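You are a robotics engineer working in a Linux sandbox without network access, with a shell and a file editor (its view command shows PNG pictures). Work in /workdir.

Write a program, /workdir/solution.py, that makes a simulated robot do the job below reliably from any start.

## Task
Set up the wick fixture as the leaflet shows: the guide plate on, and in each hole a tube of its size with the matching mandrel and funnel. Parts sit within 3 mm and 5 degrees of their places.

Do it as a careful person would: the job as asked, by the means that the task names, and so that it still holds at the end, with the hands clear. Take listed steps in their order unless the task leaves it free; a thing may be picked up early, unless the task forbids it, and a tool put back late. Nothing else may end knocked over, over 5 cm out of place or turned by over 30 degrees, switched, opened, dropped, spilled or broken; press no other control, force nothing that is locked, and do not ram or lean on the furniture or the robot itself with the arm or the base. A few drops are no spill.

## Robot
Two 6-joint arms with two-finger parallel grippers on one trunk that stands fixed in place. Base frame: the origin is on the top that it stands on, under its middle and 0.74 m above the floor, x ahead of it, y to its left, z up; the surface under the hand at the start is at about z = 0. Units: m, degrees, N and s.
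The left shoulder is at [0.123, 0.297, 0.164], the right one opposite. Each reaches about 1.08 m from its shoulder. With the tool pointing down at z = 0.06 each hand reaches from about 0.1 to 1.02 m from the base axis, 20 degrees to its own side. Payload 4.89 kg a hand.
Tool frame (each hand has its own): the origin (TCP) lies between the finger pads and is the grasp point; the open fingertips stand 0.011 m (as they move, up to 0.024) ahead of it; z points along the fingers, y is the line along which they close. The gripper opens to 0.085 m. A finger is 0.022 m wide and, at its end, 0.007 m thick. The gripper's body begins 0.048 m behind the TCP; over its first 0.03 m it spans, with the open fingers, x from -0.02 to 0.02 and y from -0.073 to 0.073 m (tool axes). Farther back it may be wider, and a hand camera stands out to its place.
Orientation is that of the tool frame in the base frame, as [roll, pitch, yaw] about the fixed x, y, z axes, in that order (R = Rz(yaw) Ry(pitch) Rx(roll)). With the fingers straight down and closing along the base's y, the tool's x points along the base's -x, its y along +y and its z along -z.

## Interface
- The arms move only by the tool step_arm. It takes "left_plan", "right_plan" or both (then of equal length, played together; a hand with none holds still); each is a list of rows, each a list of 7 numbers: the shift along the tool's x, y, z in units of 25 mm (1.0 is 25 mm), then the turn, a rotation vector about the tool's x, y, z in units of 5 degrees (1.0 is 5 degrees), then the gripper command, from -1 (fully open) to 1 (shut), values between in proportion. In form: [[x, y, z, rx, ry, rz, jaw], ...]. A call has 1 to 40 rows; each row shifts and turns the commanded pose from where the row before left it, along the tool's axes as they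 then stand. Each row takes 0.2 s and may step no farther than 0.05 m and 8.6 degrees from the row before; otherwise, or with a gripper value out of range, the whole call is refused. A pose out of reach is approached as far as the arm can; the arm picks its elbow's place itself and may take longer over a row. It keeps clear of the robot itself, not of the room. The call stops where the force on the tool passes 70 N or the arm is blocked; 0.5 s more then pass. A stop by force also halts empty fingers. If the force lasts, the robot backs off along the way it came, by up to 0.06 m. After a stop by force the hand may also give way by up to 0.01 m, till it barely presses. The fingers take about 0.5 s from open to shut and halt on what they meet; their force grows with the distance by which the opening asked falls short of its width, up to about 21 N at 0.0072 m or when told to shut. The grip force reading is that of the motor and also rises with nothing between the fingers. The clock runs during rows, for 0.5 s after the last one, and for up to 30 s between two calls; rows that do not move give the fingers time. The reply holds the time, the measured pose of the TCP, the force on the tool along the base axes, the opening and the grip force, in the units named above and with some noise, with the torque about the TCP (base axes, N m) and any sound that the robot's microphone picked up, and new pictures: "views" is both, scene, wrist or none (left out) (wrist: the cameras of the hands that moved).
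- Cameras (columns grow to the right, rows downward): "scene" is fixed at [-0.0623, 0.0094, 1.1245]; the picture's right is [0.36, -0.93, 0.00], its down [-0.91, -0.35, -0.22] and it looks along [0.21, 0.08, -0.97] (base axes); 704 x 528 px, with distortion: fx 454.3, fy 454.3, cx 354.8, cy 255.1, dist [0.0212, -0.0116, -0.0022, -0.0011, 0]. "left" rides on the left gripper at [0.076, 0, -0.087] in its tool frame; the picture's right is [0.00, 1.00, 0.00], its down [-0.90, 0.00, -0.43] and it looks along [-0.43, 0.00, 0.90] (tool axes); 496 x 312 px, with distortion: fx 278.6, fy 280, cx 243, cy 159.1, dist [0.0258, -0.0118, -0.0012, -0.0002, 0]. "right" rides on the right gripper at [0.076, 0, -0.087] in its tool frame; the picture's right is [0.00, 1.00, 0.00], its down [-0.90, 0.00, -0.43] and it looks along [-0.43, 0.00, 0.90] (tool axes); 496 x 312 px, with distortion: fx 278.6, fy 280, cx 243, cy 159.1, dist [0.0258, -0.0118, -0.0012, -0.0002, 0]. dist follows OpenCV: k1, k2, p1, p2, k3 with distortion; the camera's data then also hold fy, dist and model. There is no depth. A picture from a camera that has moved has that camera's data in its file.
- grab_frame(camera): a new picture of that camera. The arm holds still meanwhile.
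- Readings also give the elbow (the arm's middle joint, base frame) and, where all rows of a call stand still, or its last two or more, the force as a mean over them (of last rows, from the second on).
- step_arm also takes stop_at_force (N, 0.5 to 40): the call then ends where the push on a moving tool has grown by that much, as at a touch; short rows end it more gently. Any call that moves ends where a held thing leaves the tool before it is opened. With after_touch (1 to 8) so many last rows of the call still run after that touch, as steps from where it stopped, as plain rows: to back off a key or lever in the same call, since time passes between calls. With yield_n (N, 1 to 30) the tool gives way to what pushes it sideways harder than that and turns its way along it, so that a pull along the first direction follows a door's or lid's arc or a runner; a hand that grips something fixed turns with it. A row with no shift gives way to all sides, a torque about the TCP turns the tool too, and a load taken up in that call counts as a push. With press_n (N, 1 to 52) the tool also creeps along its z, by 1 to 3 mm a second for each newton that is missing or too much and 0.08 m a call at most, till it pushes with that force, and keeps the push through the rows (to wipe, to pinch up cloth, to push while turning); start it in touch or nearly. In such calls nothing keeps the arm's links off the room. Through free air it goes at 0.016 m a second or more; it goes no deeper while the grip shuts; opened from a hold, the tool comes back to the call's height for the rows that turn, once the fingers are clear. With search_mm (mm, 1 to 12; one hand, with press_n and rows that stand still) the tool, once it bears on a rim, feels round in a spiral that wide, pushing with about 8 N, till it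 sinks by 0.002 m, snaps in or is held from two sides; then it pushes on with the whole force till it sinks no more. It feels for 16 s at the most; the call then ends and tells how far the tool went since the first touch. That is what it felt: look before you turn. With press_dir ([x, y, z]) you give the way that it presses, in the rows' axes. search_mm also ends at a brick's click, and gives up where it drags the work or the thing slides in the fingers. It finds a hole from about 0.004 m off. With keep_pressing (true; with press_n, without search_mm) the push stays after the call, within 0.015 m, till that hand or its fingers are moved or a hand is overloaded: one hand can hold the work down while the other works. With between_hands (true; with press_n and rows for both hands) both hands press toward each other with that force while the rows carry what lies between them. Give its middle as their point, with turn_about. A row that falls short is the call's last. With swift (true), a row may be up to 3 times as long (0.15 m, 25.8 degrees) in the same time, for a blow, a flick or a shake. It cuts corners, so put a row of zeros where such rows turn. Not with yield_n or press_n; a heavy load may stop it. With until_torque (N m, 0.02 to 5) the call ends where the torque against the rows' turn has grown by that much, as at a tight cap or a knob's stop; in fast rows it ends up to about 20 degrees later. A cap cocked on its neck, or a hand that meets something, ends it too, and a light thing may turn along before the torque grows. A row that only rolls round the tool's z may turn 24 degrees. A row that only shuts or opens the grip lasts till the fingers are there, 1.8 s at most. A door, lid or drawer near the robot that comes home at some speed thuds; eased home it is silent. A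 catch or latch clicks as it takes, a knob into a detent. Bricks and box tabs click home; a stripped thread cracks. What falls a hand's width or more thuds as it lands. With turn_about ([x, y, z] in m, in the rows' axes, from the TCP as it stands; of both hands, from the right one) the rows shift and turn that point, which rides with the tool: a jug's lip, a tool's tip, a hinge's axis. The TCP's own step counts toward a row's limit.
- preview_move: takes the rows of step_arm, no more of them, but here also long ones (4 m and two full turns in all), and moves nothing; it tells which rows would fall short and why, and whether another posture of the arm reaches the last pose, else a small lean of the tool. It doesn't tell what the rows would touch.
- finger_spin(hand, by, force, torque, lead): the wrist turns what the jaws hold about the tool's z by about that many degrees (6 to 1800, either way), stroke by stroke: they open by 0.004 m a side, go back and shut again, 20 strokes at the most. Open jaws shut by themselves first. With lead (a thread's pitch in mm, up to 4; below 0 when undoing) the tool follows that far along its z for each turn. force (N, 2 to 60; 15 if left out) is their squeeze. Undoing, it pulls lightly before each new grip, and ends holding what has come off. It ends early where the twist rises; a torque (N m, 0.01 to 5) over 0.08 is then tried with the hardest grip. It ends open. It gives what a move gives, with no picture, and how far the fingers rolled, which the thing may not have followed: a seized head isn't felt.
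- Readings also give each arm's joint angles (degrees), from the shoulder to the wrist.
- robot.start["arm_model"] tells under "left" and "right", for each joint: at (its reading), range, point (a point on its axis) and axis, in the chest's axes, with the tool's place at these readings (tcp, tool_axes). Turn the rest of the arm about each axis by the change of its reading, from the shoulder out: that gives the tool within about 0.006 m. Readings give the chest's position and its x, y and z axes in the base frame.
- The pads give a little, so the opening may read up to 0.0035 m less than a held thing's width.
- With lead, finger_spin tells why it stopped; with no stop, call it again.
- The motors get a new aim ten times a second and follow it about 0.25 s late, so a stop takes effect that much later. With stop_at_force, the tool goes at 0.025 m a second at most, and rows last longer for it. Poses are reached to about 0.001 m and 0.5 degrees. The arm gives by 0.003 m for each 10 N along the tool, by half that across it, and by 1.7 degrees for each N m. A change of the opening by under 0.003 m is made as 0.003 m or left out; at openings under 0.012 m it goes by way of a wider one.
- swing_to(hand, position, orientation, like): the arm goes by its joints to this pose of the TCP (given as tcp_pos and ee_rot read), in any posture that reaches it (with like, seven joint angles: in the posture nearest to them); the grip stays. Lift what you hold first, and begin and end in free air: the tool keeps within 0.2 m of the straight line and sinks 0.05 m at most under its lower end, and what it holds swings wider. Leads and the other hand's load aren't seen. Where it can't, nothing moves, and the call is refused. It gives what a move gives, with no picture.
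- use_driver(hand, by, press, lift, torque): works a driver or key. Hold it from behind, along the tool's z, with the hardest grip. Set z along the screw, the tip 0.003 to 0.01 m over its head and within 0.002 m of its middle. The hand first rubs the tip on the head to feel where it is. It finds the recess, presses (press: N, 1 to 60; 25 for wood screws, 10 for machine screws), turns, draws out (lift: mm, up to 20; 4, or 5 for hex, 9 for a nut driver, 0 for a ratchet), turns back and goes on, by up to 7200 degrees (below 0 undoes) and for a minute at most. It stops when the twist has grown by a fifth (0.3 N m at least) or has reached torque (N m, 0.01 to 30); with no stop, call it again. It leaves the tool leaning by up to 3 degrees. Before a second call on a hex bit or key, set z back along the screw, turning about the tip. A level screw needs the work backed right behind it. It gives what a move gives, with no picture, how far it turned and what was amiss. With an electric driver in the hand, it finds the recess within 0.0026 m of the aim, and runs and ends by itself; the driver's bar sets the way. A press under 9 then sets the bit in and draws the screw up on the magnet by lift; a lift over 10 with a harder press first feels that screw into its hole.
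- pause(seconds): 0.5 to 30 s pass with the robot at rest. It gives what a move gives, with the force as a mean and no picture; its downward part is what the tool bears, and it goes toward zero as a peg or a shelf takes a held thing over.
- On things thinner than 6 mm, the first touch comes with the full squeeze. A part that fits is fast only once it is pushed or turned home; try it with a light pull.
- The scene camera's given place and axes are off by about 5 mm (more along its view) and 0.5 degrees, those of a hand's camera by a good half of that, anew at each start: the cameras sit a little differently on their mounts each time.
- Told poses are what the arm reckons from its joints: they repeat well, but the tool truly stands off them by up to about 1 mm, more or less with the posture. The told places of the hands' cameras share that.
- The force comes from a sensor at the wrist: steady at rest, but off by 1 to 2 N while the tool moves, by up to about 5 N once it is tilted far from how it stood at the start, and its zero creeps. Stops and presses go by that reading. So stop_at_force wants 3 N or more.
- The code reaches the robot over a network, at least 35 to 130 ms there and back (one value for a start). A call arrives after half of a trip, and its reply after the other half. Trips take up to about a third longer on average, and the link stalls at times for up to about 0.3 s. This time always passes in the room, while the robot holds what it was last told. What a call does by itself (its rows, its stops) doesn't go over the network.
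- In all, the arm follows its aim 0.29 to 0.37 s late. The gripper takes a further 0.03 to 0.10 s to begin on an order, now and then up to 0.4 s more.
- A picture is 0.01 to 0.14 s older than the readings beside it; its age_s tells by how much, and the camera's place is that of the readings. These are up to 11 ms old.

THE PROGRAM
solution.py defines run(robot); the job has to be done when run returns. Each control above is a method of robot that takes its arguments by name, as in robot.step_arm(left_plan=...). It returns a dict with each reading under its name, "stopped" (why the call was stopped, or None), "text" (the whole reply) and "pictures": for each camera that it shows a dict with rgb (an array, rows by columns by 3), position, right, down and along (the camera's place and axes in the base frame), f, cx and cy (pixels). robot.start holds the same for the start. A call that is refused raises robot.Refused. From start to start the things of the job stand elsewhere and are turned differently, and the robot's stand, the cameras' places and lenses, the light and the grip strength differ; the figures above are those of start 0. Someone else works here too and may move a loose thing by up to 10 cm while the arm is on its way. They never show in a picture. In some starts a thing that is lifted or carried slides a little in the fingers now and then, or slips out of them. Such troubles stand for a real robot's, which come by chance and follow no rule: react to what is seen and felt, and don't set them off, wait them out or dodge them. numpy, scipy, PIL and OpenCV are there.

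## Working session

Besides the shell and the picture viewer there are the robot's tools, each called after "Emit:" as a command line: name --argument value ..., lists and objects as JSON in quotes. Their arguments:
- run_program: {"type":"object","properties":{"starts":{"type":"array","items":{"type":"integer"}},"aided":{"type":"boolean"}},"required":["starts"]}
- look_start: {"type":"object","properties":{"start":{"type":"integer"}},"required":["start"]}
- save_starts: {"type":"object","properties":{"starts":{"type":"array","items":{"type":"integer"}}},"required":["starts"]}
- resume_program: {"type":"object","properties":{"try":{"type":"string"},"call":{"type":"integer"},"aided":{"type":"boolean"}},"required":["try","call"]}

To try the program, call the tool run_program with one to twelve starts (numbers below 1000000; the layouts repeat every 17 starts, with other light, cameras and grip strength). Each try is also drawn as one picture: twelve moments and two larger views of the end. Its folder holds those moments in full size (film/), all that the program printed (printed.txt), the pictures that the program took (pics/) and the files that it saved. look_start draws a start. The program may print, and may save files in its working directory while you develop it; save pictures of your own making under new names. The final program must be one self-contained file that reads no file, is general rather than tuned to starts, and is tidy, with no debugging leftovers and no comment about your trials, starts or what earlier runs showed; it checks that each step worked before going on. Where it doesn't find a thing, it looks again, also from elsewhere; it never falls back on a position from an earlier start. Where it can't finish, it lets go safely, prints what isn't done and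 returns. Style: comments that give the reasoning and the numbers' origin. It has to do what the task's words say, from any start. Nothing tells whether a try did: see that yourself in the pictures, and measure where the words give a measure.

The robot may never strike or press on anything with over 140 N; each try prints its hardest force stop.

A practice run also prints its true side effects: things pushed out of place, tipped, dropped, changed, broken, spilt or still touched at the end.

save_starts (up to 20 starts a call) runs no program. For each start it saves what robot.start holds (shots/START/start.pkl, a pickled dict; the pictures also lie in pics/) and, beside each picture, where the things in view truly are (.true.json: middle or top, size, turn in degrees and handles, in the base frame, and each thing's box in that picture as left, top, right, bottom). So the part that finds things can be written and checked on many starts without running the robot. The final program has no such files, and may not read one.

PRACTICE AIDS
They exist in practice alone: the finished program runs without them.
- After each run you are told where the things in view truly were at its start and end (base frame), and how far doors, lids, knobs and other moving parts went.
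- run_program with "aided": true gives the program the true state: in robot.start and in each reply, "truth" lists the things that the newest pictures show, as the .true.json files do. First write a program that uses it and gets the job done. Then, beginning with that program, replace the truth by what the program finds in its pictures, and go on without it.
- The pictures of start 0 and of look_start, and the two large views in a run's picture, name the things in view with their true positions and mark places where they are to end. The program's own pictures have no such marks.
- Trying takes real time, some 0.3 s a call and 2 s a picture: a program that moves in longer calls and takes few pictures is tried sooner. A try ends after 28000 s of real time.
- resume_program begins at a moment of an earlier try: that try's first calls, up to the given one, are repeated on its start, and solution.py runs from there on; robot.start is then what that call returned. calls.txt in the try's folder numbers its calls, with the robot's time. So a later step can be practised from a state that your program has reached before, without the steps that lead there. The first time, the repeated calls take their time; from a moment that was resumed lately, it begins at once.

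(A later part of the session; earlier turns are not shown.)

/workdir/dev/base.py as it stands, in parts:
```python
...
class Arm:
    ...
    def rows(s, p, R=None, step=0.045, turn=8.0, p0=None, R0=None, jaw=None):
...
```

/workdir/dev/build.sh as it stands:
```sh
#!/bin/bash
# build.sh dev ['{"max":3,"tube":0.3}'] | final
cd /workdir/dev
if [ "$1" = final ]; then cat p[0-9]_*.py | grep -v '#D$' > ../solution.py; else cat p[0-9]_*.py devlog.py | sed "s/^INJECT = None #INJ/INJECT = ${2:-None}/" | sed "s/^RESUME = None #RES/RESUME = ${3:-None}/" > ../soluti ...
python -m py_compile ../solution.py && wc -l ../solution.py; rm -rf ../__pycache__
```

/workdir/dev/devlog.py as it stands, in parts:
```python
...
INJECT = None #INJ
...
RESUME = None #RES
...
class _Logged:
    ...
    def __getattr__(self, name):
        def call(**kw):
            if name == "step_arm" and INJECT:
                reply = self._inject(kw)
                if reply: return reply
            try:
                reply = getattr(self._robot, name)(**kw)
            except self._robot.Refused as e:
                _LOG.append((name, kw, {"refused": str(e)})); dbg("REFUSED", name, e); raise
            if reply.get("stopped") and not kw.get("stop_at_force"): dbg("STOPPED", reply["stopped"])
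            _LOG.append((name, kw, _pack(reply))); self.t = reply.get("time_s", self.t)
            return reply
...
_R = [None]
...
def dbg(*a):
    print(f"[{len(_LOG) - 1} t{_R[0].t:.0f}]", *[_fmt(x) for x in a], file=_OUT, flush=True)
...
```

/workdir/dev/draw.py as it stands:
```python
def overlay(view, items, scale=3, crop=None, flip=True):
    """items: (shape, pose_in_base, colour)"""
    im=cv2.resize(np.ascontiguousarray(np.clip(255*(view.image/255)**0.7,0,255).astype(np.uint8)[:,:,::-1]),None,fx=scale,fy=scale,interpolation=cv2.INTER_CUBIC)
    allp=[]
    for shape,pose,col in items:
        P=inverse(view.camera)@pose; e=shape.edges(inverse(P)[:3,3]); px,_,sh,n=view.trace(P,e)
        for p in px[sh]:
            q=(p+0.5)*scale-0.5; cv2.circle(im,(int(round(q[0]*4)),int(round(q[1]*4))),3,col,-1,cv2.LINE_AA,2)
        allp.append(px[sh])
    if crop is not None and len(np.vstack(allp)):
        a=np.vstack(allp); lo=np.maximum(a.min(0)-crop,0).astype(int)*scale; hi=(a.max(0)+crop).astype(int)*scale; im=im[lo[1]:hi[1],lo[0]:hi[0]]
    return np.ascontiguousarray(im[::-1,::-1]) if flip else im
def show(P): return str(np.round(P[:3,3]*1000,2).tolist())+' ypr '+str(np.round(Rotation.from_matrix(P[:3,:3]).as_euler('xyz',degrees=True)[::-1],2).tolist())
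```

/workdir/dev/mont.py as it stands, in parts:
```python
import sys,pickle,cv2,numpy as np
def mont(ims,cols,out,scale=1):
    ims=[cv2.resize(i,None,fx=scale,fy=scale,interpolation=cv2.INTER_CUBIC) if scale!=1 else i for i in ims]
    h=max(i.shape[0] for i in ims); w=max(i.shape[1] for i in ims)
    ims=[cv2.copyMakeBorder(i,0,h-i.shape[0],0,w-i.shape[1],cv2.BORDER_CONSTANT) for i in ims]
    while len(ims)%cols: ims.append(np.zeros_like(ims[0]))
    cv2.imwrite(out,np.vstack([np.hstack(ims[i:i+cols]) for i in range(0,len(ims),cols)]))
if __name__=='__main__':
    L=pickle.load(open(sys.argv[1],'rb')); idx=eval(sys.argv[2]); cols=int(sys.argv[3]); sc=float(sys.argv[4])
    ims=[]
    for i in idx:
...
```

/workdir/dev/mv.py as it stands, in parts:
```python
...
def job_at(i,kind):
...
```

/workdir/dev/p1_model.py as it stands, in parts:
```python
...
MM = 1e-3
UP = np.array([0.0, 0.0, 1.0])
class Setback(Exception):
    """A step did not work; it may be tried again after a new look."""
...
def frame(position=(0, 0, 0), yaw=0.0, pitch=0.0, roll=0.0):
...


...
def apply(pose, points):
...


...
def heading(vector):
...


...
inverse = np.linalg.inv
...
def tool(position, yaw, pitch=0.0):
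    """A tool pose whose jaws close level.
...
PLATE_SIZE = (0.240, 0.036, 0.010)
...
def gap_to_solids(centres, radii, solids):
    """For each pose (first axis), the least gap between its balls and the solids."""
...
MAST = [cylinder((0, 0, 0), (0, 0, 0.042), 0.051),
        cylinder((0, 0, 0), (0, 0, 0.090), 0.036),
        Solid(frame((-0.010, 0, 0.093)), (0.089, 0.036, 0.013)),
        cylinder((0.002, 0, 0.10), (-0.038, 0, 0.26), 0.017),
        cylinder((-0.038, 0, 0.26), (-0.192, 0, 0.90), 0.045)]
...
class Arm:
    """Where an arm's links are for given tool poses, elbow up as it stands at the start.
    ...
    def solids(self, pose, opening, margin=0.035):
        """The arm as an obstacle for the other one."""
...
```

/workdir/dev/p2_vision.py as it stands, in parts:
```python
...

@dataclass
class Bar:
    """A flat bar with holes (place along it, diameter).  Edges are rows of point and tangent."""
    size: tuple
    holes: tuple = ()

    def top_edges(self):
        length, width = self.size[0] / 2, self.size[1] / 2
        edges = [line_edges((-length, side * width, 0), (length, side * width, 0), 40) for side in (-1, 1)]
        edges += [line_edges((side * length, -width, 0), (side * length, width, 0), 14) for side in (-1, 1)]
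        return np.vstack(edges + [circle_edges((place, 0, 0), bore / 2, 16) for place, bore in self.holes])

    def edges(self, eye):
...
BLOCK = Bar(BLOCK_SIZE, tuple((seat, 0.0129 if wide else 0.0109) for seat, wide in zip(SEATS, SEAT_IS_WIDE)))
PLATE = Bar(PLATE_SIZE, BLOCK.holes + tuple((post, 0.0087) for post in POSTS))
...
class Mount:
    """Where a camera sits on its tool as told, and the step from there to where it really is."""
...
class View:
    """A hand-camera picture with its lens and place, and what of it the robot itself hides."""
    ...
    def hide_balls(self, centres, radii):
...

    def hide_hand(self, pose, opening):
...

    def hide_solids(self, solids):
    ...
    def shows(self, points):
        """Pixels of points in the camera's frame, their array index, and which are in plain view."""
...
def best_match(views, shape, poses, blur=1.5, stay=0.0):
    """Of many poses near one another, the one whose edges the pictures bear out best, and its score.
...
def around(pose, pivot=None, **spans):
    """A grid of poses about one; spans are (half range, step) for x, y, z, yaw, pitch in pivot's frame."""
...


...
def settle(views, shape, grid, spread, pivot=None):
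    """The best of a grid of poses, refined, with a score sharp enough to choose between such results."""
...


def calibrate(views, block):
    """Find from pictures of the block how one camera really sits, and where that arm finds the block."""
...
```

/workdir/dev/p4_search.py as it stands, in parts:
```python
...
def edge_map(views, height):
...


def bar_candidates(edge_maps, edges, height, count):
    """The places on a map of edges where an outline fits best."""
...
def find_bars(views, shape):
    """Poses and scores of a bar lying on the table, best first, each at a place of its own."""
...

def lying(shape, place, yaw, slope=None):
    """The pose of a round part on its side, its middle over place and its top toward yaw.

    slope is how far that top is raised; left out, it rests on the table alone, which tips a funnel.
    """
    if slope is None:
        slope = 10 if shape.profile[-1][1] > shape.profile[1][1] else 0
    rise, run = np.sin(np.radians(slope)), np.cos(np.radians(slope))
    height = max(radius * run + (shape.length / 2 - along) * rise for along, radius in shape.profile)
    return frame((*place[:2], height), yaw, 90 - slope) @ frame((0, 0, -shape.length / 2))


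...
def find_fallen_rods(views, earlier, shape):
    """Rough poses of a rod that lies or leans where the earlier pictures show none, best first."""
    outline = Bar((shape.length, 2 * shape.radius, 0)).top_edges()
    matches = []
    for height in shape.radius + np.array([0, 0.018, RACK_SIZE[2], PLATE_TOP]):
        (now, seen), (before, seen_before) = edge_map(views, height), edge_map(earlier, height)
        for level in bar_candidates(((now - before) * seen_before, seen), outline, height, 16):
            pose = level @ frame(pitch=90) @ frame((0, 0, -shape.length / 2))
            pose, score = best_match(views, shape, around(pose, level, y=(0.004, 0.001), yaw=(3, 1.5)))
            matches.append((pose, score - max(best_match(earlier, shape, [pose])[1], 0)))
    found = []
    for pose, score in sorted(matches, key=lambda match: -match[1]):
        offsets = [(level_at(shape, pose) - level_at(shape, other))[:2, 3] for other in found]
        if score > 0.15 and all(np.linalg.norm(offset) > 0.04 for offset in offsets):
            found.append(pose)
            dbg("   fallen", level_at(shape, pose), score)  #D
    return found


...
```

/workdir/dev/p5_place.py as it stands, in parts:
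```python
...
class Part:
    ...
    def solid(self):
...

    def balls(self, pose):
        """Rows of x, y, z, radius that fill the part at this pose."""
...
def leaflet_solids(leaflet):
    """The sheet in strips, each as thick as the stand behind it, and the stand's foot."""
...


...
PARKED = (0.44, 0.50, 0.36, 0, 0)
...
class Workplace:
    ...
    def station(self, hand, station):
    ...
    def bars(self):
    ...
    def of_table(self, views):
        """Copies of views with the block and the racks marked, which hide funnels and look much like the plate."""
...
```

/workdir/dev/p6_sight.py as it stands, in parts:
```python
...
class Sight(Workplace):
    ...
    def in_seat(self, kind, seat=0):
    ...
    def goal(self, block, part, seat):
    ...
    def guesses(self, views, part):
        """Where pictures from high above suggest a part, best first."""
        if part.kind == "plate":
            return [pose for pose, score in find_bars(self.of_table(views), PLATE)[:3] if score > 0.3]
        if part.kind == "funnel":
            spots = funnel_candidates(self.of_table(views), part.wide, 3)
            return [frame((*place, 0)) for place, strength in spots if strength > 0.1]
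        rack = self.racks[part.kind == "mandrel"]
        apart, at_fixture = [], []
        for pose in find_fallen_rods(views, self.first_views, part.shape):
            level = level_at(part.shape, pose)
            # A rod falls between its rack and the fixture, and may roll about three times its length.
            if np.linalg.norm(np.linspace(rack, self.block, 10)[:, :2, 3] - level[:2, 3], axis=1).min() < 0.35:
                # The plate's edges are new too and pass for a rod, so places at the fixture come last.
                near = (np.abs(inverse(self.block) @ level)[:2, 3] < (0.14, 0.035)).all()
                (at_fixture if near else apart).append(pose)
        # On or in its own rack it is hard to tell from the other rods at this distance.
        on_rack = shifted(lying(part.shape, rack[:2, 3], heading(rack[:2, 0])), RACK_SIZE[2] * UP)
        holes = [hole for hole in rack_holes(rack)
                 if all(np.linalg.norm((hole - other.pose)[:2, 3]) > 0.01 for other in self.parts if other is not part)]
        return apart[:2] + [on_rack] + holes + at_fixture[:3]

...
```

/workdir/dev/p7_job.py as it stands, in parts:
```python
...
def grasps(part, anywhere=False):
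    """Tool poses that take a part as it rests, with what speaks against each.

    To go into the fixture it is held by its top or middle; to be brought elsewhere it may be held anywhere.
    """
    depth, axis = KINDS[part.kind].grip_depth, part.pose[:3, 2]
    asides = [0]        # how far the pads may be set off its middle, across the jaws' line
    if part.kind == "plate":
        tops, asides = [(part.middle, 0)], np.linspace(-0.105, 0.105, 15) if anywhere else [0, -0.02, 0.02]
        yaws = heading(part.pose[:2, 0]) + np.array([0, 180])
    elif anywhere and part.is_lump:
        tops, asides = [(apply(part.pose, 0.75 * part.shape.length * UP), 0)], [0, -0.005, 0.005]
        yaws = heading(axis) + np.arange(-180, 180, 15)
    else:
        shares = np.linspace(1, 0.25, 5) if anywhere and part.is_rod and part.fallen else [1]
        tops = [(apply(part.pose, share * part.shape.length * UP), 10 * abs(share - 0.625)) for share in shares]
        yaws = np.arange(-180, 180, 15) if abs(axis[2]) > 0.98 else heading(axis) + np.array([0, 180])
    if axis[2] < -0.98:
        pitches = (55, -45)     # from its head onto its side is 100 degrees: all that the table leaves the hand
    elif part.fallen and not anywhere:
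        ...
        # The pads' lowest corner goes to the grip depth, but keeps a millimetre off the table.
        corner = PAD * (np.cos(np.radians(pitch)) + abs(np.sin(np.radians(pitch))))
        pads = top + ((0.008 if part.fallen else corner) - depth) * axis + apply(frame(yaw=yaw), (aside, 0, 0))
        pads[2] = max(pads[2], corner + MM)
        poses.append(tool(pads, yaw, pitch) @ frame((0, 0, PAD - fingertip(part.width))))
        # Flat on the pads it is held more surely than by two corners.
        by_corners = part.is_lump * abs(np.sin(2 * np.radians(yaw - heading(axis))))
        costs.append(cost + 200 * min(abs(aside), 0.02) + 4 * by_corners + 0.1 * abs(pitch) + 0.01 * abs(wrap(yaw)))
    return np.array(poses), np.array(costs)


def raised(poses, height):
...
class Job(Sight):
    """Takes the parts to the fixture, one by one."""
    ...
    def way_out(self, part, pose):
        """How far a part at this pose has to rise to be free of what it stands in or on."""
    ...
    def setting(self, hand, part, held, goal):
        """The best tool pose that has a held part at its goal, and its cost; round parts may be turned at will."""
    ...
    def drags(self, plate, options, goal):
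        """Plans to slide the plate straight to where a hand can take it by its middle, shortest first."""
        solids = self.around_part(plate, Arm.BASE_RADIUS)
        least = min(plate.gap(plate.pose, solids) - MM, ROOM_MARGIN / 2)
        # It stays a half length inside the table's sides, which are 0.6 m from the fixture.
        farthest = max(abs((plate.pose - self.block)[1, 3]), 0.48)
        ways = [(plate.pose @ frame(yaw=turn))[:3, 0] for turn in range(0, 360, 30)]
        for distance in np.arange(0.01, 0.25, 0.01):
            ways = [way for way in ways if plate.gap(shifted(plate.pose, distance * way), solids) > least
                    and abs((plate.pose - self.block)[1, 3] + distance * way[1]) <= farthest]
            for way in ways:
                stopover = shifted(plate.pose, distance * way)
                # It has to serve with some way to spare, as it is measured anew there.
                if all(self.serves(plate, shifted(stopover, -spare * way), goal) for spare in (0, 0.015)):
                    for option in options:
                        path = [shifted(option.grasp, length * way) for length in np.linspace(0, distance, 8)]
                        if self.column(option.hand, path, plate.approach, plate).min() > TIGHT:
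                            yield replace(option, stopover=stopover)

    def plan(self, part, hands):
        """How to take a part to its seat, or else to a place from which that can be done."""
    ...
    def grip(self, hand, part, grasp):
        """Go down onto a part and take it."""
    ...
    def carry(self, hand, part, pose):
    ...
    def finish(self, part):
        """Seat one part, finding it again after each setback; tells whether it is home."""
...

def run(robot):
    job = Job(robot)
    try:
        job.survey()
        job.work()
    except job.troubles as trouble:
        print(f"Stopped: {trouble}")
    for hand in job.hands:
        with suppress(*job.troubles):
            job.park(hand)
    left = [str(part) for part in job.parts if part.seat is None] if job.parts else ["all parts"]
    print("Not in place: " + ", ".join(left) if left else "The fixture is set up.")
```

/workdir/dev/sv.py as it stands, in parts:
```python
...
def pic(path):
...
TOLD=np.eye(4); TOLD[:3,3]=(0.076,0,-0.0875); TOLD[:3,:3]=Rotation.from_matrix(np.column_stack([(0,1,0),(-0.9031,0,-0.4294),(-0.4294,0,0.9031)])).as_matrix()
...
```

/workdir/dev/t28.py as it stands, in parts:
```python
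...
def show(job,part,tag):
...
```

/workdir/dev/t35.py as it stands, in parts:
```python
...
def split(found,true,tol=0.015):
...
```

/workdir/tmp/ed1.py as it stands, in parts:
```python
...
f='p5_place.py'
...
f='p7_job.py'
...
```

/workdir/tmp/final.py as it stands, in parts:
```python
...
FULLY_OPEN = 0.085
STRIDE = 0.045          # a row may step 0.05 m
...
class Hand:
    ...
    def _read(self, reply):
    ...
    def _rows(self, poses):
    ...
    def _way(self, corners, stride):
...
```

```bash
cd /workdir && cat dev/sv.py; echo ------; cat dev/mv.py; echo ------; head -c 2500 dev/rp.py; echo; ls dev; sed -n 1,140p runs/048_start112/calls.txt | cut -c1-150 | tail -50
```

```text
# survey views of a run rebuilt from its saved pictures (no log needed)
import json,re,pickle
exec(open('/workdir/dev/rp.py').read())
from layouts import layout
SURVEYS=pickle.load(open('/workdir/tmp/surveys.pkl','rb'))
def pic(path):
    p=json.load(open(path+'.json')); p['rgb']=np.ascontiguousarray(cv2.imread(path+'.png')[:,:,::-1]); return p
TOLD=np.eye(4); TOLD[:3,3]=(0.076,0,-0.0875); TOLD[:3,:3]=Rotation.from_matrix(np.column_stack([(0,1,0),(-0.9031,0,-0.4294),(-0.4294,0,0.9031)])).as_matrix()
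def views_of(d,n=8,spoil=None):
    F=[f[:-4] for f in sorted(glob.glob(f'/workdir/runs/{d}/pics/*.png')) if '000_' not in f][:n]
    mounts={s:Mount(TOLD.copy()) for s in ('left','right')}
    arms={'left':Arm((0.06,0.42)),'right':Arm((0.06,-0.42))}
    V=[]
    for f in F:
        s=f.split('_')[-1]; o='left' if s=='right' else 'right'; p=pic(f)
        if spoil: p['rgb']=spoil(p['rgb'])
        v=View(p,mounts[s],FULLY_OPEN); v.name=f.split('/')[-1]
        x,y,z,yaw,pitch=PARKED; op=tool((x,y*arms[o].inward,z),0,0)
        v.hide_solids(MAST[:4]+arms[s].solids(v.tool,FULLY_OPEN,0.01)[:5]+arms[o].solids(op,FULLY_OPEN,0.01)[:-1]); v.hide_hand(op,FULLY_OPEN)
        V.append(v)
    return V
def true_leaflet(start):
    (x,y),yaw=layout(start%17)['leaf']; return frame((x,y,0),yaw+90)@frame((-0.097,0,0))
def rectify(v,leaf,res=0.001):
    up,ac=np.meshgrid(np.arange(0.32,-0.02,-res),np.arange(0.23,-0.23,-res),indexing='ij')
    P=apply(leaf@frame(pitch=SHEET_LEAN),np.stack([0*up,ac,up],-1))
    px,_,sh=v.shows(apply(inverse(v.camera),P))
    return cv2.remap(v.image,px.astype(np.float32),None,cv2.INTER_LINEAR)*sh[...,None],sh
------
# how often does a thing moved by up to 10 cm have no plan?
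exec(open('/workdir/dev/sv.py').read())
from multiprocessing import Pool
QUIET[0]=True
START=pickle.load(open('/workdir/shots/1/start.pkl','rb'))
class Rob:
    class Refused(Exception): pass
    start=START
def job_at(i,kind):
    Ly=layout(i); X,Y=Ly['X0'],Ly['Yc']; job=Job(Rob()); job.leaflet=true_leaflet(i); job.block=frame((X-0.06,Y,0.03),90)
    job.racks=[frame((X,Y+d,0.04),90) for d in (0.28,-0.28)]
    job.parts=[Part(k,None,h) for k,r in zip(('tube','mandrel'),job.racks) for h in rack_holes(r)]
    job.parts.append(Part('plate',None,frame((*Ly['plate'][0],0.01),Ly['plate'][1])))
    job.parts+=[Part('funnel',w,frame((*c,0))) for c,w in Ly['funnels']]
    for h in job.hands: h.block=job.block
    for k in KINDS:
        if k==kind: break
        for p,w in zip([p for p in job.parts if p.kind==k],[None] if k=='plate' else SEAT_IS_WIDE):
            p.wide=w; p.seat=job.free_seat(p); p.pose=job.goal(job.block,p,p.seat)
    return job
def cases(i,kind,n):
    job=job_at(i,kind); rng=np.random.default_rng(i); P=[p for p in job.parts if p.kind==kind]; out=[]
    while len(out)<n:
        k=int(rng.integers(len(P))); p=P[k]; a=rng.uniform(0,2*np.pi); d=rng.uniform(0.03,0.10)
        pose=shifted(p.pose,(d*np.cos(a),d*np.sin(a),0))
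        if p.gap(pose,job.room([p])+MAST+[cylinder(h.arm.base,h.arm.base+UP,0.076) for h in job.hands])>0.005 and abs(pose[1,3]-job.block[1,3])<0.58 and pose[0,3]>-0.08: out.append((i,kind,k,pose))
    return out
def setup(c):
    i,kind,k,pose=c; job=job_at(i,kind); p=[p for p in job.parts if p.kind==kind][k]; p.pose=pose; return job,p
def one(c):
    job,p=setup(c)
    try: return 'stop' if job.plan(p,job.hands).stopover is not None else 'ok'
    except NoGrasp: return 'none'
if __name__=='__main__':
    for kind in ('plate','funnel'):
        C=[c for i in range(17) for c in cases(i,kind,int(sys.argv[1]))]; R=Pool(2).map(one,C,2)
        print(kind,{r:R.count(r) for r in set(R)}); bad=[c for c,r in zip(C,R) if r!='ok']; pickle.dump(bad,open(f'/workdir/tmp/bad_{kind}.pkl','wb'))
        print(' '.join(f"{c[0]}:({c[3][0,3]*100:.0f},{c[3][1,3]*100:.0f}){r[0]}" for c,r in zip(C,R) if r!='ok'))
------
# offline tools: replay a log through the current code
import glob,sys,time,lg,warnings; warnings.filterwarnings('ignore','Gimbal')
for f in sorted(glob.glob('/workdir/dev/p[0-9]_*.py')): exec(compile(open(f).read(),f,'exec'))
exec(open('/workdir/dev/draw.py').read())
from mont import mont
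_src=open('/workdir/dev/devlog.py').read(); exec(_src[_src.index('def _fmt'):_src.index('class _Fresh')])
_LOG=[]; QUIET=[False]
def dbg(*a):
    if not QUIET[0]: print(f'[{len(_LOG)-1}]',*[_fmt(x) for x in a])
class End(Exception): pass
class Replay:
    class Refused(Exception): pass
    def __init__(s,L,stop=10**9): s.L=L; s.start=L[0][2]; _LOG[:]=L[:1]; s.stop=stop
    def __getattr__(s,name):
        def call(**kw):
            if name=='preview_move' and s.L[len(_LOG)][0]!=name: return {'text':''}
            while name!='preview_move' and s.L[len(_LOG)][0]=='preview_move': _LOG.append(s.L[len(_LOG)])
            i=len(_LOG)
            if i>=min(len(s.L),s.stop+1) or s.L[i][0]!=name: raise End(f'{i} {name}')
            _LOG.append(s.L[i]); return s.L[i][2]
        return call
def rp(r,s):
    a,b,c=r[s+'_ee_rot']; return frame(r[s+'_tcp_pos'],c,b,a)
def ctx(name):
    """job after the survey (cached), and the log"""
    import pickle,os
    L=lg.load(name); job=Job(Replay(L)); c=f'/workdir/tmp/ctx_{name}.pkl'
    if os.path.exists(c):
        fx,bl,job.leaflet,job.block,job.racks,pp=pickle.load(open(c,'rb')); job.parts=[Part(*p) for p in pp]
        for h,f,b in zip(job.hands,fx,bl): h.mount.fix=f; h.block=b
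    else:
        QUIET[0]=True; job.survey(); QUIET[0]=False
        pickle.dump(([h.mount.fix for h in job.hands],[h.block for h in job.hands],job.leaflet,job.block,job.racks,[(p.kind,p.wide,p.pose) for p in job.parts]),open(c,'wb'))
    return job,L
def view_at(job,L,i):
    side=L[i][1]['camera']; h=job.hands[side=='right']; last=[r for _,_,r in L[:i] if 'left_tcp_pos' in r][-1]
    for k in job.hands: k._read(last)
    _LOG[:]=L[:i+1]
    v=View(L[i][2]['pictures'][side],h.mount,h.opening); v.hand=h; o=job.other(h); v.hide_hand(o.pose,o.opening); return v
def true_pose(L,i,kind,near):
    T=[t for t in L[i][2]['truth'] if ' '+kind in t['name']]; t=min(T,key=lambda t:np.linalg.norm(np.array(t['centre'])-near)); return t
G,R_,Y=(0,255,0),(0,0,255),(0,255,255)

base.py
build.sh
dead.py
devlog.py
draw.py
drops.py
ex1.py
ex2.py
ex3.py
ex4.py
ex5.py
ex6.py
ex7.py
ex8.py
feas.py
fitcol.py
fitcol2.py
geo.py
layouts.py
lg.py
mont.py
mv.py
old_p6_job.py.txt
old_p6_v1.txt
old_p7_v1.txt
old_p7_v2.txt
old_p7_v3.txt
p1_model.py
p2_vision.py
p3_hand.py
p4_search.py
p5_place.py
p6_sight.py
p7_job.py
rec.py
rp.py
slips.py
sm.py
sv.py
t1.py
t10.py
t11.py
t12.py
t13.py
t14.py
t15.py
t16.py
t17.py
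t18.py
t19.py
t2.py
t20.py
t21.py
t21b.py
t22.py
t23.py
t24.py
t25.py
t26.py
t27.py
t28.py
t3.py
t30.py
t31.py
t32.py
t33.py
t34.py
t35.py
t36.py
t37.py
t38.py
t39.py
t4.py
t40.py
t41.py
t5.py
t6.py
t7.py
t8.py
t9.py
91 109.0 s step_arm
92 109.1 s grab_frame
93 109.3 s preview_move
94 112.5 s step_arm
95 112.6 s grab_frame
96 113.1 s preview_move
97 115.1 s step_arm
98 115.2 s grab_frame
99 115.4 s preview_move
100 117.0 s step_arm
101 117.1 s grab_frame
102 117.3 s preview_move
103 119.8 s step_arm
104 119.9 s grab_frame
105 120.0 s preview_move
106 121.7 s step_arm
107 121.8 s grab_frame
108 121.9 s preview_move
109 124.6 s step_arm
110 124.7 s preview_move
111 126.6 s step_arm
112 126.7 s grab_frame
113 126.8 s preview_move
114 128.5 s step_arm
115 128.6 s grab_frame
116 128.8 s preview_move
117 131.2 s step_arm
118 131.3 s grab_frame
119 131.5 s preview_move
120 133.2 s step_arm
121 133.2 s grab_frame
122 136.9 s preview_move
123 139.6 s step_arm
124 139.8 s preview_move
125 142.0 s step_arm
126 142.1 s grab_frame
127 142.4 s preview_move
128 148.7 s step_arm
129 148.8 s grab_frame
130 149.1 s preview_move
131 152.1 s step_arm
132 152.2 s grab_frame
133 152.6 s preview_move
134 160.9 s step_arm
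135 161.0 s grab_frame
136 161.2 s preview_move
137 168.3 s step_arm
138 168.3 s grab_frame
139 168.6 s preview_move
140 171.2 s step_arm
```

```bash
cd /workdir/dev && cat > pc.py <<'EOF'
# along the plate's carry: what lies under it, row by row
exec(open('/workdir/dev/mv.py').read().split("if __name__")[0])
for i in range(17):
    job=job_at(i,'plate'); p=job.in_seat('plate',None); plan=job.plan(p,job.hands); h=plan.hand
    for k in job.hands: k.pose=k.aim=job.station(k,PARKED)
    p.held=inverse(plan.grasp)@p.pose; h.opening=0.036; h.aim=raised(plan.grasp,job.way_out(p,p.pose)+0.005)
    pose,_=job.setting(h,p,p.held,job.goal(job.block,p,0)); got=[]
    h.can_follow=lambda w:True; h.follow=lambda w:got.append(h._way(w,STRIDE)); h.asked_opening=0
    job.carry(h,p,raised(pose,0.044)); s=''
    for P in got[0]:
        b=p.balls(P@p.held); c='.'
        def under(sol): 
            q=b[:,:3].copy(); q[:,2]=sol.pose[2,3]; return gap_to_solids(q[None],b[:,3],[sol])[0]<0
        if any(under(f.solid()) for f in job.parts if f.kind=='funnel'): c='f'
        if under(job.bars()[0]): c='B'
        if any(under(r) for r in job.bars()[1:]): c='R'
        s+=c
    print(i,h.side[0],np.round(p.pose[:2,3],2),round(heading(p.pose[:2,0])),s,'zmax',round(max((P@p.held)[2,3] for P in got[0]),2))
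EOF
python pc.py; ls ../runs/048_start112/pics | sed -n 28,60p | grep png | tr '\n' ' '
```

```text
0 l [0.23 0.44] 104 ....RR......BBBBBBBBBBBB zmax 0.14
1 l [0.17 0.25] 133 ...fffffBBBB zmax 0.18
2 l [0.08 0.18] 77 ...BBBBBB zmax 0.15
3 l [0.05 0.22] 62 .........BBBB zmax 0.12
4 l [0.21 0.32] -83 ....BBBBBB zmax 0.12
5 l [0.49 0.28] 67 ....RRRRRRRBBBBBB zmax 0.18
6 l [0.19 0.1 ] -97 ....BBBBBB zmax 0.12
7 l [0.14 0.22] 165 ........BBBB zmax 0.18
8 l [0.14 0.16] 91 ...........BBBBBBBBBBBBBBBBB zmax 0.15
9 l [0.05 0.26] -40 .....BBBBBBBBB zmax 0.13
10 l [0.33 0.57] -177 ......RRRRRRRRBBBBBB zmax 0.18
11 l [0.11 0.22] 155 ..BBBBBBBBBB zmax 0.19
12 l [0.13 0.18] -124 ..ff.BBBBBB zmax 0.15
13 l [0.19 0.37] -72 .....BBBBBBBBBBBBBBBBBBBB zmax 0.16
14 l [0.2  0.42] -122 ......RRRRRRRRRRRRRRRRBBBBBBBBBBBBBBB zmax 0.31
15 l [0.15 0.12] 127 .....BBBBBBBBBBBBBBBBBB zmax 0.15
16 l [0.07 0.18] 168 ...........ffff.BBB zmax 0.18
045_left.png 048_left.png 052_left.png 055_left.png 061_right.png 065_right.png 068_right.png 071_right.png 075_right.png 078_right.png 087_left.png 090_left.png 1002_left.png 1005_left.png 1008_left.png 1011_left.png 1014_left.png 
```

```bash
cd /workdir/dev && cat mont.py draw.py lg.py; ls ../runs/048_start112/pics/*.png | sed 's/.*\///' | sort -n | sed -n 24,62p | tr '\n' ' '
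```

```text
import sys,pickle,cv2,numpy as np
def mont(ims,cols,out,scale=1):
    ims=[cv2.resize(i,None,fx=scale,fy=scale,interpolation=cv2.INTER_CUBIC) if scale!=1 else i for i in ims]
    h=max(i.shape[0] for i in ims); w=max(i.shape[1] for i in ims)
    ims=[cv2.copyMakeBorder(i,0,h-i.shape[0],0,w-i.shape[1],cv2.BORDER_CONSTANT) for i in ims]
    while len(ims)%cols: ims.append(np.zeros_like(ims[0]))
    cv2.imwrite(out,np.vstack([np.hstack(ims[i:i+cols]) for i in range(0,len(ims),cols)]))
if __name__=='__main__':
    L=pickle.load(open(sys.argv[1],'rb')); idx=eval(sys.argv[2]); cols=int(sys.argv[3]); sc=float(sys.argv[4])
    ims=[]
    for i in idx:
        tag,side,rep=L[i][:3]
        im=np.ascontiguousarray(rep['pictures'][side]['rgb'][::-1,::-1,::-1] if side!='scene' else rep['pictures'][side]['rgb'][:,:,::-1])
        im=cv2.resize(im,None,fx=sc,fy=sc,interpolation=cv2.INTER_CUBIC)
        cv2.putText(im,f'{i} {tag}',(5,20),0,0.6,(0,255,255),2); ims.append(im)
    mont(ims,cols,'/workdir/tmp/m.png')
def overlay(view, items, scale=3, crop=None, flip=True):
    """items: (shape, pose_in_base, colour)"""
    im=cv2.resize(np.ascontiguousarray(np.clip(255*(view.image/255)**0.7,0,255).astype(np.uint8)[:,:,::-1]),None,fx=scale,fy=scale,interpolation=cv2.INTER_CUBIC)
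    allp=[]
    for shape,pose,col in items:
        P=inverse(view.camera)@pose; e=shape.edges(inverse(P)[:3,3]); px,_,sh,n=view.trace(P,e)
        for p in px[sh]:
            q=(p+0.5)*scale-0.5; cv2.circle(im,(int(round(q[0]*4)),int(round(q[1]*4))),3,col,-1,cv2.LINE_AA,2)
        allp.append(px[sh])
    if crop is not None and len(np.vstack(allp)):
        a=np.vstack(allp); lo=np.maximum(a.min(0)-crop,0).astype(int)*scale; hi=(a.max(0)+crop).astype(int)*scale; im=im[lo[1]:hi[1],lo[0]:hi[0]]
    return np.ascontiguousarray(im[::-1,::-1]) if flip else im
def show(P): return str(np.round(P[:3,3]*1000,2).tolist())+' ypr '+str(np.round(Rotation.from_matrix(P[:3,:3]).as_euler('xyz',degrees=True)[::-1],2).tolist())
import pickle,cv2,numpy as np,glob
def load(path):
    if not path.endswith('.pkl'): path=sorted(glob.glob(f'/workdir/runs/{path}*/log.pkl'))[-1]
    L=pickle.load(open(path,'rb'))
    for n,k,r in L:
        if isinstance(r,dict) and r.get('pictures'):
            for p in r['pictures'].values(): p['rgb']=cv2.imdecode(np.frombuffer(p['rgb'],np.uint8),1)
    return L
def pics(L):
    out=[]; last=L[0][2]
    for i,(n,k,r) in enumerate(L):
        if n=='grab_frame': out.append((i,k['camera'],r['pictures'][k['camera']],last))
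        elif 'left_tcp_pos' in r: last=r
    return out
if __name__=='__main__':
    import sys
    from mont import mont
    P=pics(load(sys.argv[1])); sel=eval(sys.argv[2]); sc=float(sys.argv[4]); ims=[]
    for i,s,p,_ in P:
        if i in sel:
            im=np.ascontiguousarray(p['rgb'][::-1,::-1,::-1]) if s!='scene' else np.ascontiguousarray(p['rgb'][:,:,::-1])
            im=cv2.resize(im,None,fx=sc,fy=sc,interpolation=cv2.INTER_CUBIC if sc>1 else cv2.INTER_AREA); cv2.putText(im,f'{i} {s}',(5,15),0,0.5,(0,255,255),1); ims.append(im)
    mont(ims,int(sys.argv[3]),'/workdir/tmp/m.png')
087_left.png 090_left.png 105_left.png 108_left.png 112_left.png 116_left.png 119_left.png 122_left.png 126_left.png 131_right.png 135_right.png 138_right.png 141_right.png 147_left.png 151_left.png 154_left.png 158_left.png 161_left.png 165_left.png 170_right.png 174_right.png 177_right.png 182_left.png 186_left.png 189_left.png 192_left.png 195_left.png 198_left.png 204_right.png 207_right.png 210_right.png 213_right.png 217_right.png 220_right.png 226_left.png 230_left.png 233_left.png 238_right.png 242_right.png 
```

```bash
cd /workdir && python -c "
import cv2,sys; sys.path.insert(0,'dev')
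from mont import mont
ims=[]
for n in (105,108,112,116,119,122):
    im=cv2.imread(f'runs/048_start112/pics/{n:03d}_left.png')[::-1,::-1].copy(); cv2.putText(im,str(n),(5,15),0,0.5,(0,255,255),1); ims.append(im)
mont(ims,3,'tmp/m.png')"
```

```text
(no output)
```

View /workdir/tmp/m.png

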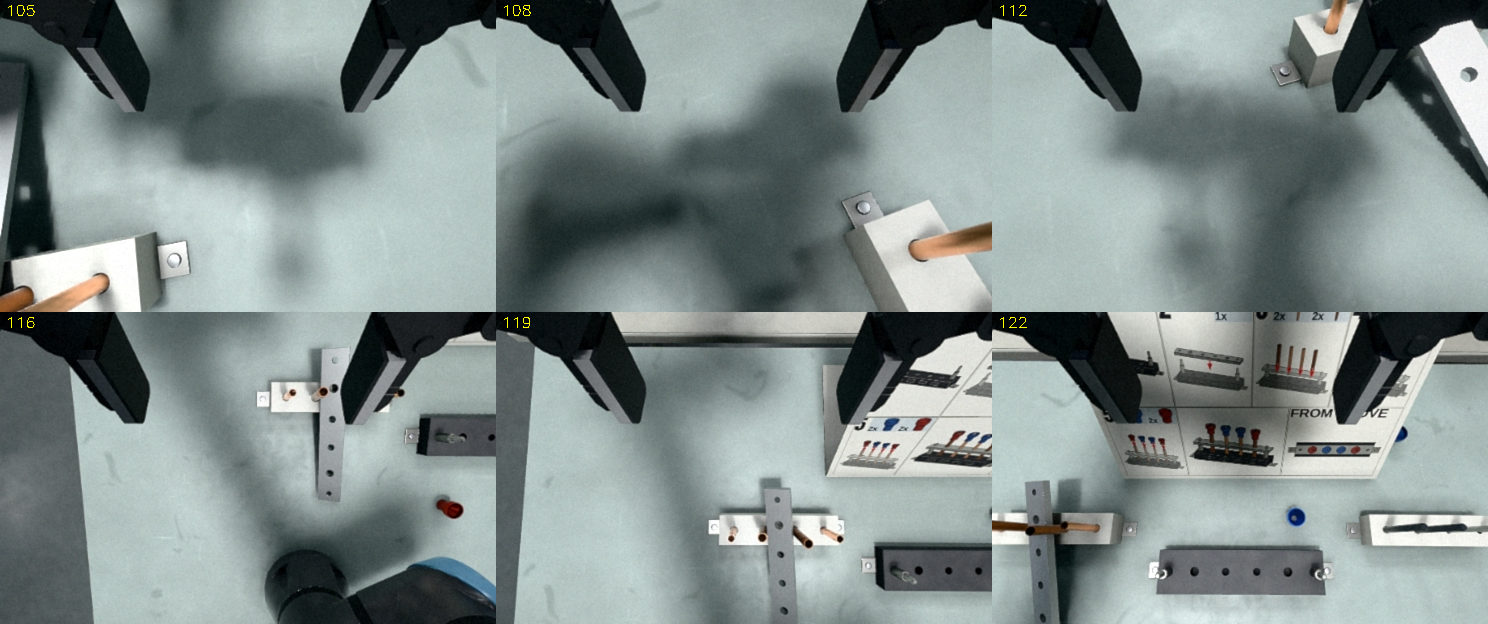

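```bash
cd /workdir && mkdir -p tmp/src_048 && cp dev/p[0-9]_*.py dev/devlog.py tmp/src_048/ && cd dev && python - <<'EOF'
import re
def sub(f,a,b):
    s=open(f).read(); assert s.count(a)==1,(f,a,s.count(a)); open(f,'w').write(s.replace(a,b))
sub('p2_vision.py','''@dataclass
class Turned:''','''@dataclass
class Sides:
    """A bar's long edges alone, which look the same wherever along them it lies."""
    bar: Bar

    def edges(self, eye):
        edges = self.bar.edges(eye)
        return edges[np.isclose(np.abs(edges[:, 1]), self.bar.size[1] / 2)][::2]


@dataclass
class Turned:''')
sub('p4_search.py','''def lying(shape, place, yaw, slope=None):''','''def new_places(views, earlier, outline, height, count):
    """Like bar_candidates, but only for edges that the earlier pictures do not show."""
    (now, seen), (before, seen_before) = edge_map(views, height), edge_map(earlier, height)
    return bar_candidates(((now - before) * seen_before, seen), outline, height, count)


def fit_leaning_plate(views, pose):
    """The pose and score of a plate that is free to tilt; its roll shows least, so that is searched widest."""
    pose, _ = best_match(views, PLATE, around(pose, y=(0.004, 0.002), z=(0.004, 0.002), pitch=(2, 1), roll=(40, 5)))
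    grid = around(pose, x=(0.004, 0.002), y=(0.002, 0.001), z=(0.002, 0.001), yaw=(1, 1), pitch=(1, 1))
    return settle(views, PLATE, grid, (2, 2, 2, 5, 2, 2))


def find_leaning_plate(views, earlier):
    """Poses and scores, best first, of a plate that has come down on top of something."""
    matches = []
    for height in (0.025, 0.050, 0.075, 0.100):
        for level in new_places(views, earlier, PLATE.top_edges(), height, 2):
            near = [view for view in views if view.shows(apply(inverse(view.camera) @ level, PLATE.top_edges()[:, :3]))[2].mean() > 0.3]
            rough = []
            for slope in range(-36, 37, 4):
                grid = around(level @ frame(pitch=slope), level, y=(0.012, 0.003), z=(0.020, 0.005), yaw=(6, 2))
                pose, _ = best_match(near, Sides(PLATE), grid)
                rough.append(best_match(near, PLATE, around(pose, x=(0.090, 0.003))))
            pose, score = fit_leaning_plate(near, max(rough, key=lambda match: match[1])[0])
            matches.append((pose, score - max(best_match(earlier, PLATE, [pose], blur=1.0)[1], 0)))
            dbg("   leaning", level, pose, score, matches[-1][1], len(near))  #D
    return sorted(matches, key=lambda match: -match[1])


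def lying(shape, place, yaw, slope=None):''')
sub('p4_search.py','''        (now, seen), (before, seen_before) = edge_map(views, height), edge_map(earlier, height)
        for level in bar_candidates(((now - before) * seen_before, seen), outline, height, 16):''','''        for level in new_places(views, earlier, outline, height, 16):''')
EOF
cat > lp1.py <<'EOF'
exec(open('/workdir/dev/mv.py').read().split("if __name__")[0])
QUIET[0]=False
import os
d='048_start112'
F=sorted((f[:-4] for f in glob.glob(f'/workdir/runs/{d}/pics/*.png') if '000_' not in f),key=lambda f:int(f.split('/')[-1].split('_')[0]))
mounts={s:Mount(TOLD.copy()) for s in ('left','right')}
arms={'left':Arm((0.06,0.42)),'right':Arm((0.06,-0.42))}
job=job_at(10,'plate')
def view(f,parts=True):
    s=f.split('_')[-1]; o='left' if s=='right' else 'right'; v=View(pic(f),mounts[s],FULLY_OPEN); v.side=s
    op=tool((PARKED[0],PARKED[1]*arms[o].inward,PARKED[2]),0,0)
    v.hide_solids(MAST[:4]+arms[s].solids(v.tool,FULLY_OPEN,0.01)[:5]+arms[o].solids(op,FULLY_OPEN,0.01)[:-1]); v.hide_hand(op,FULLY_OPEN); v.hide_solids(leaflet_solids(job.leaflet))
    for p in job.parts if parts else ():
        if p.kind!='plate': b=p.balls(p.pose); v.hide_balls(b[:,:3],b[:,3])
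    return v
first=[view(f,False) for f in F[:8]]
cal=[view(f,False) for f in F[8:20]]
print([f.split('/')[-1] for f in F[8:22]])
for s in mounts:
    V=[v for v in cal if v.side==s]; b,_=best_match(V,BLOCK,around(job.block,x=(0.008,0.002),y=(0.008,0.002),yaw=(2,1)),blur=3); print(s,len(V),calibrate(V,b)[1])
num=lambda f:int(f.split('/')[-1].split('_')[0])
V=[view(f) for f in F if 116<=num(f)<=141]
t=time.time(); R=find_leaning_plate(V,first); print(time.time()-t)
mont([overlay(v,[(PLATE,R[0][0],G)],3,15) for v in V[:3]],3,'/workdir/tmp/m.png')
EOF
python lp1.py
```

```text
['038_left', '041_left', '045_left', '048_left', '052_left', '055_left', '061_right', '065_right', '068_right', '071_right', '075_right', '078_right', '087_left', '090_left']
left 6 0.9712595097210481
right 6 0.9763912310286678
[-1]    leaning [346.0,410.0,25.0][14.0,0.0,0.0] [302.6,392.3,37.0][3.9,-11.9,-12.1] 0.4109 0.3622 4
[-1]    leaning [301.0,398.0,25.0][16.0,0.0,0.0] [302.1,391.7,33.8][7.0,-17.9,-5.7] 0.3443 0.3247 4
[-1]    leaning [346.0,395.0,50.0][14.0,0.0,0.0] [345.5,396.4,48.9][4.8,-15.5,-22.9] 0.704 0.704 4
[-1]    leaning [388.0,398.0,50.0][2.0,0.0,0.0] [345.5,396.4,49.0][4.8,-15.5,-22.9] 0.7032 0.7032 4
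[-1]    leaning [346.0,380.0,75.0][14.0,0.0,0.0] [345.5,396.4,49.0][4.8,-15.4,-23.0] 0.7039 0.7039 4
[-1]    leaning [343.0,407.0,75.0][178.0,0.0,0.0] [345.5,396.4,48.9][-175.2,15.5,23.0] 0.7035 0.7035 4
[-1]    leaning [370.0,362.0,100.0][14.0,0.0,0.0] [307.8,358.1,90.5][9.3,-2.2,-8.8] 0.1422 0.1047 4
[-1]    leaning [340.0,365.0,100.0][12.0,0.0,0.0] [308.6,362.5,85.8][3.8,-6.9,-17.8] 0.1753 0.1438 4
16.555842399597168
```

View /workdir/tmp/m.png

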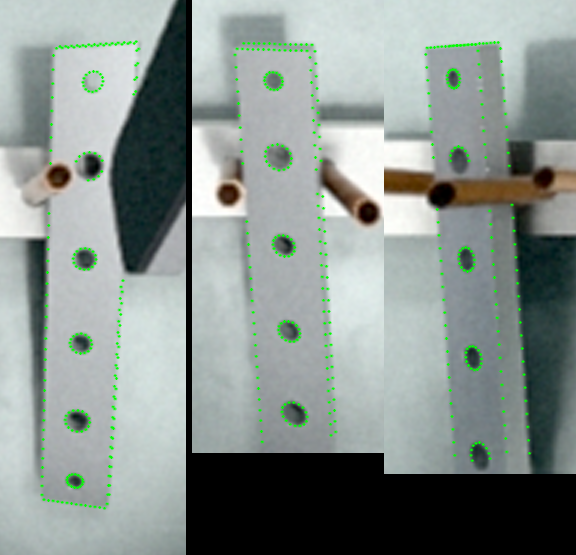

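```bash
cd /workdir/dev && python - <<'EOF'
def sub(f,a,b):
    s=open(f).read(); assert s.count(a)==1,(f,a,s.count(a)); open(f,'w').write(s.replace(a,b))
sub('p6_sight.py','''        if part.kind == "plate":
            grid = around(guess, x=(0.010, 0.002), y=(0.010, 0.002), yaw=(3, 1))
''','''        if part.kind == "plate":
            if guess[2, 3] > PLATE_SIZE[2] + 3 * MM:
                return fit_leaning_plate(views, guess)
            grid = around(guess, x=(0.010, 0.002), y=(0.010, 0.002), yaw=(3, 1))
''')
sub('p6_sight.py','''            return [pose for pose, score in find_bars(self.of_table(views), PLATE)[:3] if score > 0.3]
''','''            flat = [(pose, score) for pose, score in find_bars(self.of_table(views), PLATE)[:3] if score > 0.3]
            leaning = [(pose, score) for pose, score in find_leaning_plate(views, self.first_views)[:1] if score > 0.3]
            dbg("  guesses", *[x for m in flat + leaning for x in m])  #D
            return [pose for pose, _ in sorted(flat + leaning, key=lambda match: -match[1])]
''')
sub('p7_job.py','''    asides = [0]        # how far the pads may be set off its middle, across the jaws' line
    if part.kind == "plate":
''','''    asides = [0]        # how far the pads may be set off its middle, across the jaws' line
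    tilt = np.eye(4)
    if part.kind == "plate":
        # A plate that leans is taken as if it lay level, with the hand leaning along.
        axis, tilt = UP, part.pose @ inverse(frame(part.middle, heading(part.pose[:2, 0])))
''')
sub('p7_job.py','''    return np.array(poses), np.array(costs)
''','''    return tilt @ poses, np.array(costs)
''')
sub('p7_job.py','''        ways = [(plate.pose @ frame(yaw=turn))[:3, 0] for turn in range(0, 360, 30)]''','''        ways = [frame(yaw=heading(plate.pose[:2, 0]) + turn)[:3, 0] for turn in range(0, 360, 30)]''')
sub('devlog.py','''def run(robot):
    global RESUME''','''if INJECT and INJECT.get("plate_drops"):
    # drop the plate in mid-carry, at a row where something lies under it; the try ends once the plate is home
    _carry = Job.carry; _n = [0]
    def _carry2(self, hand, part, pose):
        if _n[0] >= INJECT["plate_drops"] or len(part.tried) == getattr(part, "dropped_at", None): return _carry(self, hand, part, pose)
        got = []; hand.follow = lambda way: got.append(hand._way(way, STRIDE))
        try: _carry(self, hand, part, pose)
        finally: del hand.follow
        poses = got[0]; rows = []
        for k, P in enumerate(poses[:38]):
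            b = part.balls(P @ part.held)
            def under(sol):
                q = b[:, :3].copy(); q[:, 2] = sol.pose[2, 3]; return gap_to_solids(q[None], b[:, 3], [sol])[0] < 0
            if any(under(s) for s in self.bars() + [f.solid() for f in self.parts if f.kind == "funnel"]): rows.append(k)
        k = min(int(_R[0]._rng.choice(rows or [0])), len(poses) - 1)
        _n[0] += 1; part.dropped_at = len(part.tried)
        plan = hand._rows(np.concatenate([poses[:k + 2], poses[min(k + 1, len(poses) - 1)][None]]))
        for r in plan[k:]: r[6] = -0.2
        hand._read(hand.robot.step_arm(**{hand.side + "_plan": plan})); hand.aim = hand.pose.copy(); hand.grip(0.0)
        dbg("DROP", k, len(poses), poses[k] @ part.held)
        raise Setback("INJECTED: the held thing left the tool")
    Job.carry = _carry2
    def _find2(self, part, near_seat, _f=Job.find_again):
        try: _f(self, part, near_seat)
        except Setback as e:
            if "to be found" in str(e): raise RuntimeError("lost")
            raise
    Job.find_again = _find2
    TRIES = 14
    Job.work = lambda self: self.finish(next(p for p in self.parts if p.kind == "plate"))
def run(robot):
    global RESUME''')
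sub('devlog.py','if name == "step_arm" and INJECT:','if name == "step_arm" and INJECT and "max" in INJECT:')
EOF
./build.sh dev
```

```text
2261 ../solution.py
```

Emit:
run_program --starts '[112]'

```text
start 112: the program ran to its end; ended at 638 s after 487 calls; force stops 0; side effects: none; picture: runs/049_start112/film.png
truly, at the start (base frame, m): guide plate middle [0.333, 0.568, 0.005], turned -177.0 degrees; wide copper tube middle [0.4, 0.423, 0.06], turned -90.0 degrees; thick mandrel middle [0.4, -0.092, 0.068], turned -90.0 degrees; wide funnel middle [0.085, -0.038, 0.016], turned -29.0 degrees; narrow copper tube middle [0.4, 0.467, 0.06], turned -90.0 degrees; thin mandrel middle [0.4, -0.184, 0.068], turned -90.0 degrees; narrow funnel middle [0.418, 0.037, 0.016], turned 112.0 degrees; narrow copper tube middle [0.4, 0.332, 0.06], turned -90.0 degrees; thin mandrel middle [0.401, -0.228, 0.068], turned -90.0 degrees; narrow funnel middle [0.556, -0.138, 0.016], turned 37.0 degrees; wide copper tube middle [0.4, 0.378, 0.06], turned -90.0 degrees; thick mandrel middle [0.4, -0.137, 0.068], turned -90.0 degrees; wide funnel middle [0.221, 0.187, 0.016], turned 86.0 degrees; wick leaflet middle [0.579, 0.107, 0.133], turned -90.0 degrees
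truly, at the end (base frame, m): guide plate middle [0.34, 0.12, 0.067], turned 90.0 degrees; wide copper tube middle [0.34, 0.187, 0.063], turned -45.0 degrees; thick mandrel middle [0.34, 0.187, 0.082], turned -90.0 degrees; wide funnel middle [0.34, 0.053, 0.124], turned -58.0 degrees; narrow copper tube middle [0.34, 0.143, 0.063], turned -139.0 degrees; thin mandrel middle [0.34, 0.143, 0.083], turned -120.0 degrees; narrow funnel middle [0.34, 0.143, 0.124], turned 141.0 degrees; thin mandrel middle [0.34, 0.097, 0.083], turned -75.0 degrees; narrow funnel middle [0.34, 0.097, 0.124], turned 23.0 degrees; wide copper tube middle [0.34, 0.053, 0.063], turned -90.0 degrees; thick mandrel middle [0.34, 0.054, 0.082], turned -120.0 degrees; wide funnel middle [0.34, 0.188, 0.124], turned 131.0 degrees
plate: stopped in row 5 (left hand): the held thing left the tool; the commanded pose is now the measured one
The fixture is set up.
calls 488 pics 127 sim 638.1 cpu 50
```

```bash
cd /workdir && grep -n -A14 "SETBACK plate" runs/049_start112/debug.txt | cut -c1-170 | head -30; cd dev && ./build.sh dev '{"plate_drops":4}'
```

```text
19:[86 t94] SETBACK plate stopped in row 5 (left hand): the held thing left the tool; the commanded pose is now the measured one 
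20-[97 t110] examined plate [333.1,567.8,10.2][2.6,-0.1,-0.0] 0.05241 0.8192 3 
21-[97 t110] plan plate left 4.224 [0.3362,0.568,0.0276] [2.6101,14.9476,-0.0003] None
22-[101 t114]   located plate [333.1,567.9,10.2][2.7,-0.1,-0.0] 1 
23-[101 t114] plan plate left 4.225 [0.3361,0.568,0.0277] [2.6562,14.9401,-0.0003] None
24-[104 t116]   located plate [332.8,568.1,10.3][2.6,-0.1,-0.0] 0.9633 
25-[104 t116]   located plate [332.9,568.0,10.3][2.6,-0.1,0.0] 0.9884 
26-[107 t120] gripped 0.036 [-0.7,0.4,0.2] [-0.0538,-0.1203,0.1487]
27-[108 t120]   closed 
28-[112 t127]   in hand [0.3,0.4,-0.7][-0.1,-0.2,0.0] 0.5213 0.5213 opening 0.036 1 
29-[112 t127]   error [-0.0,-0.1,-45.5][-0.3,0.5,-0.2]
30-[114 t131]   feel 0 1.064 [-0.1153,0.3704] [0.5,0.2,-2.7] 0.036
31-[117 t134] check plate [0.2,0.1,0.6][-0.2,0.1,-0.0] 0.9107 
32-[117 t134] plan tube left 4.64 [0.3988,0.3305,0.112] [-45.0,0.0,-0.0] None
33-[121 t138]   located tube [400.4,331.4,5.0][90.0,-0.0,0.0] 0.9406 
2261 ../solution.py
```

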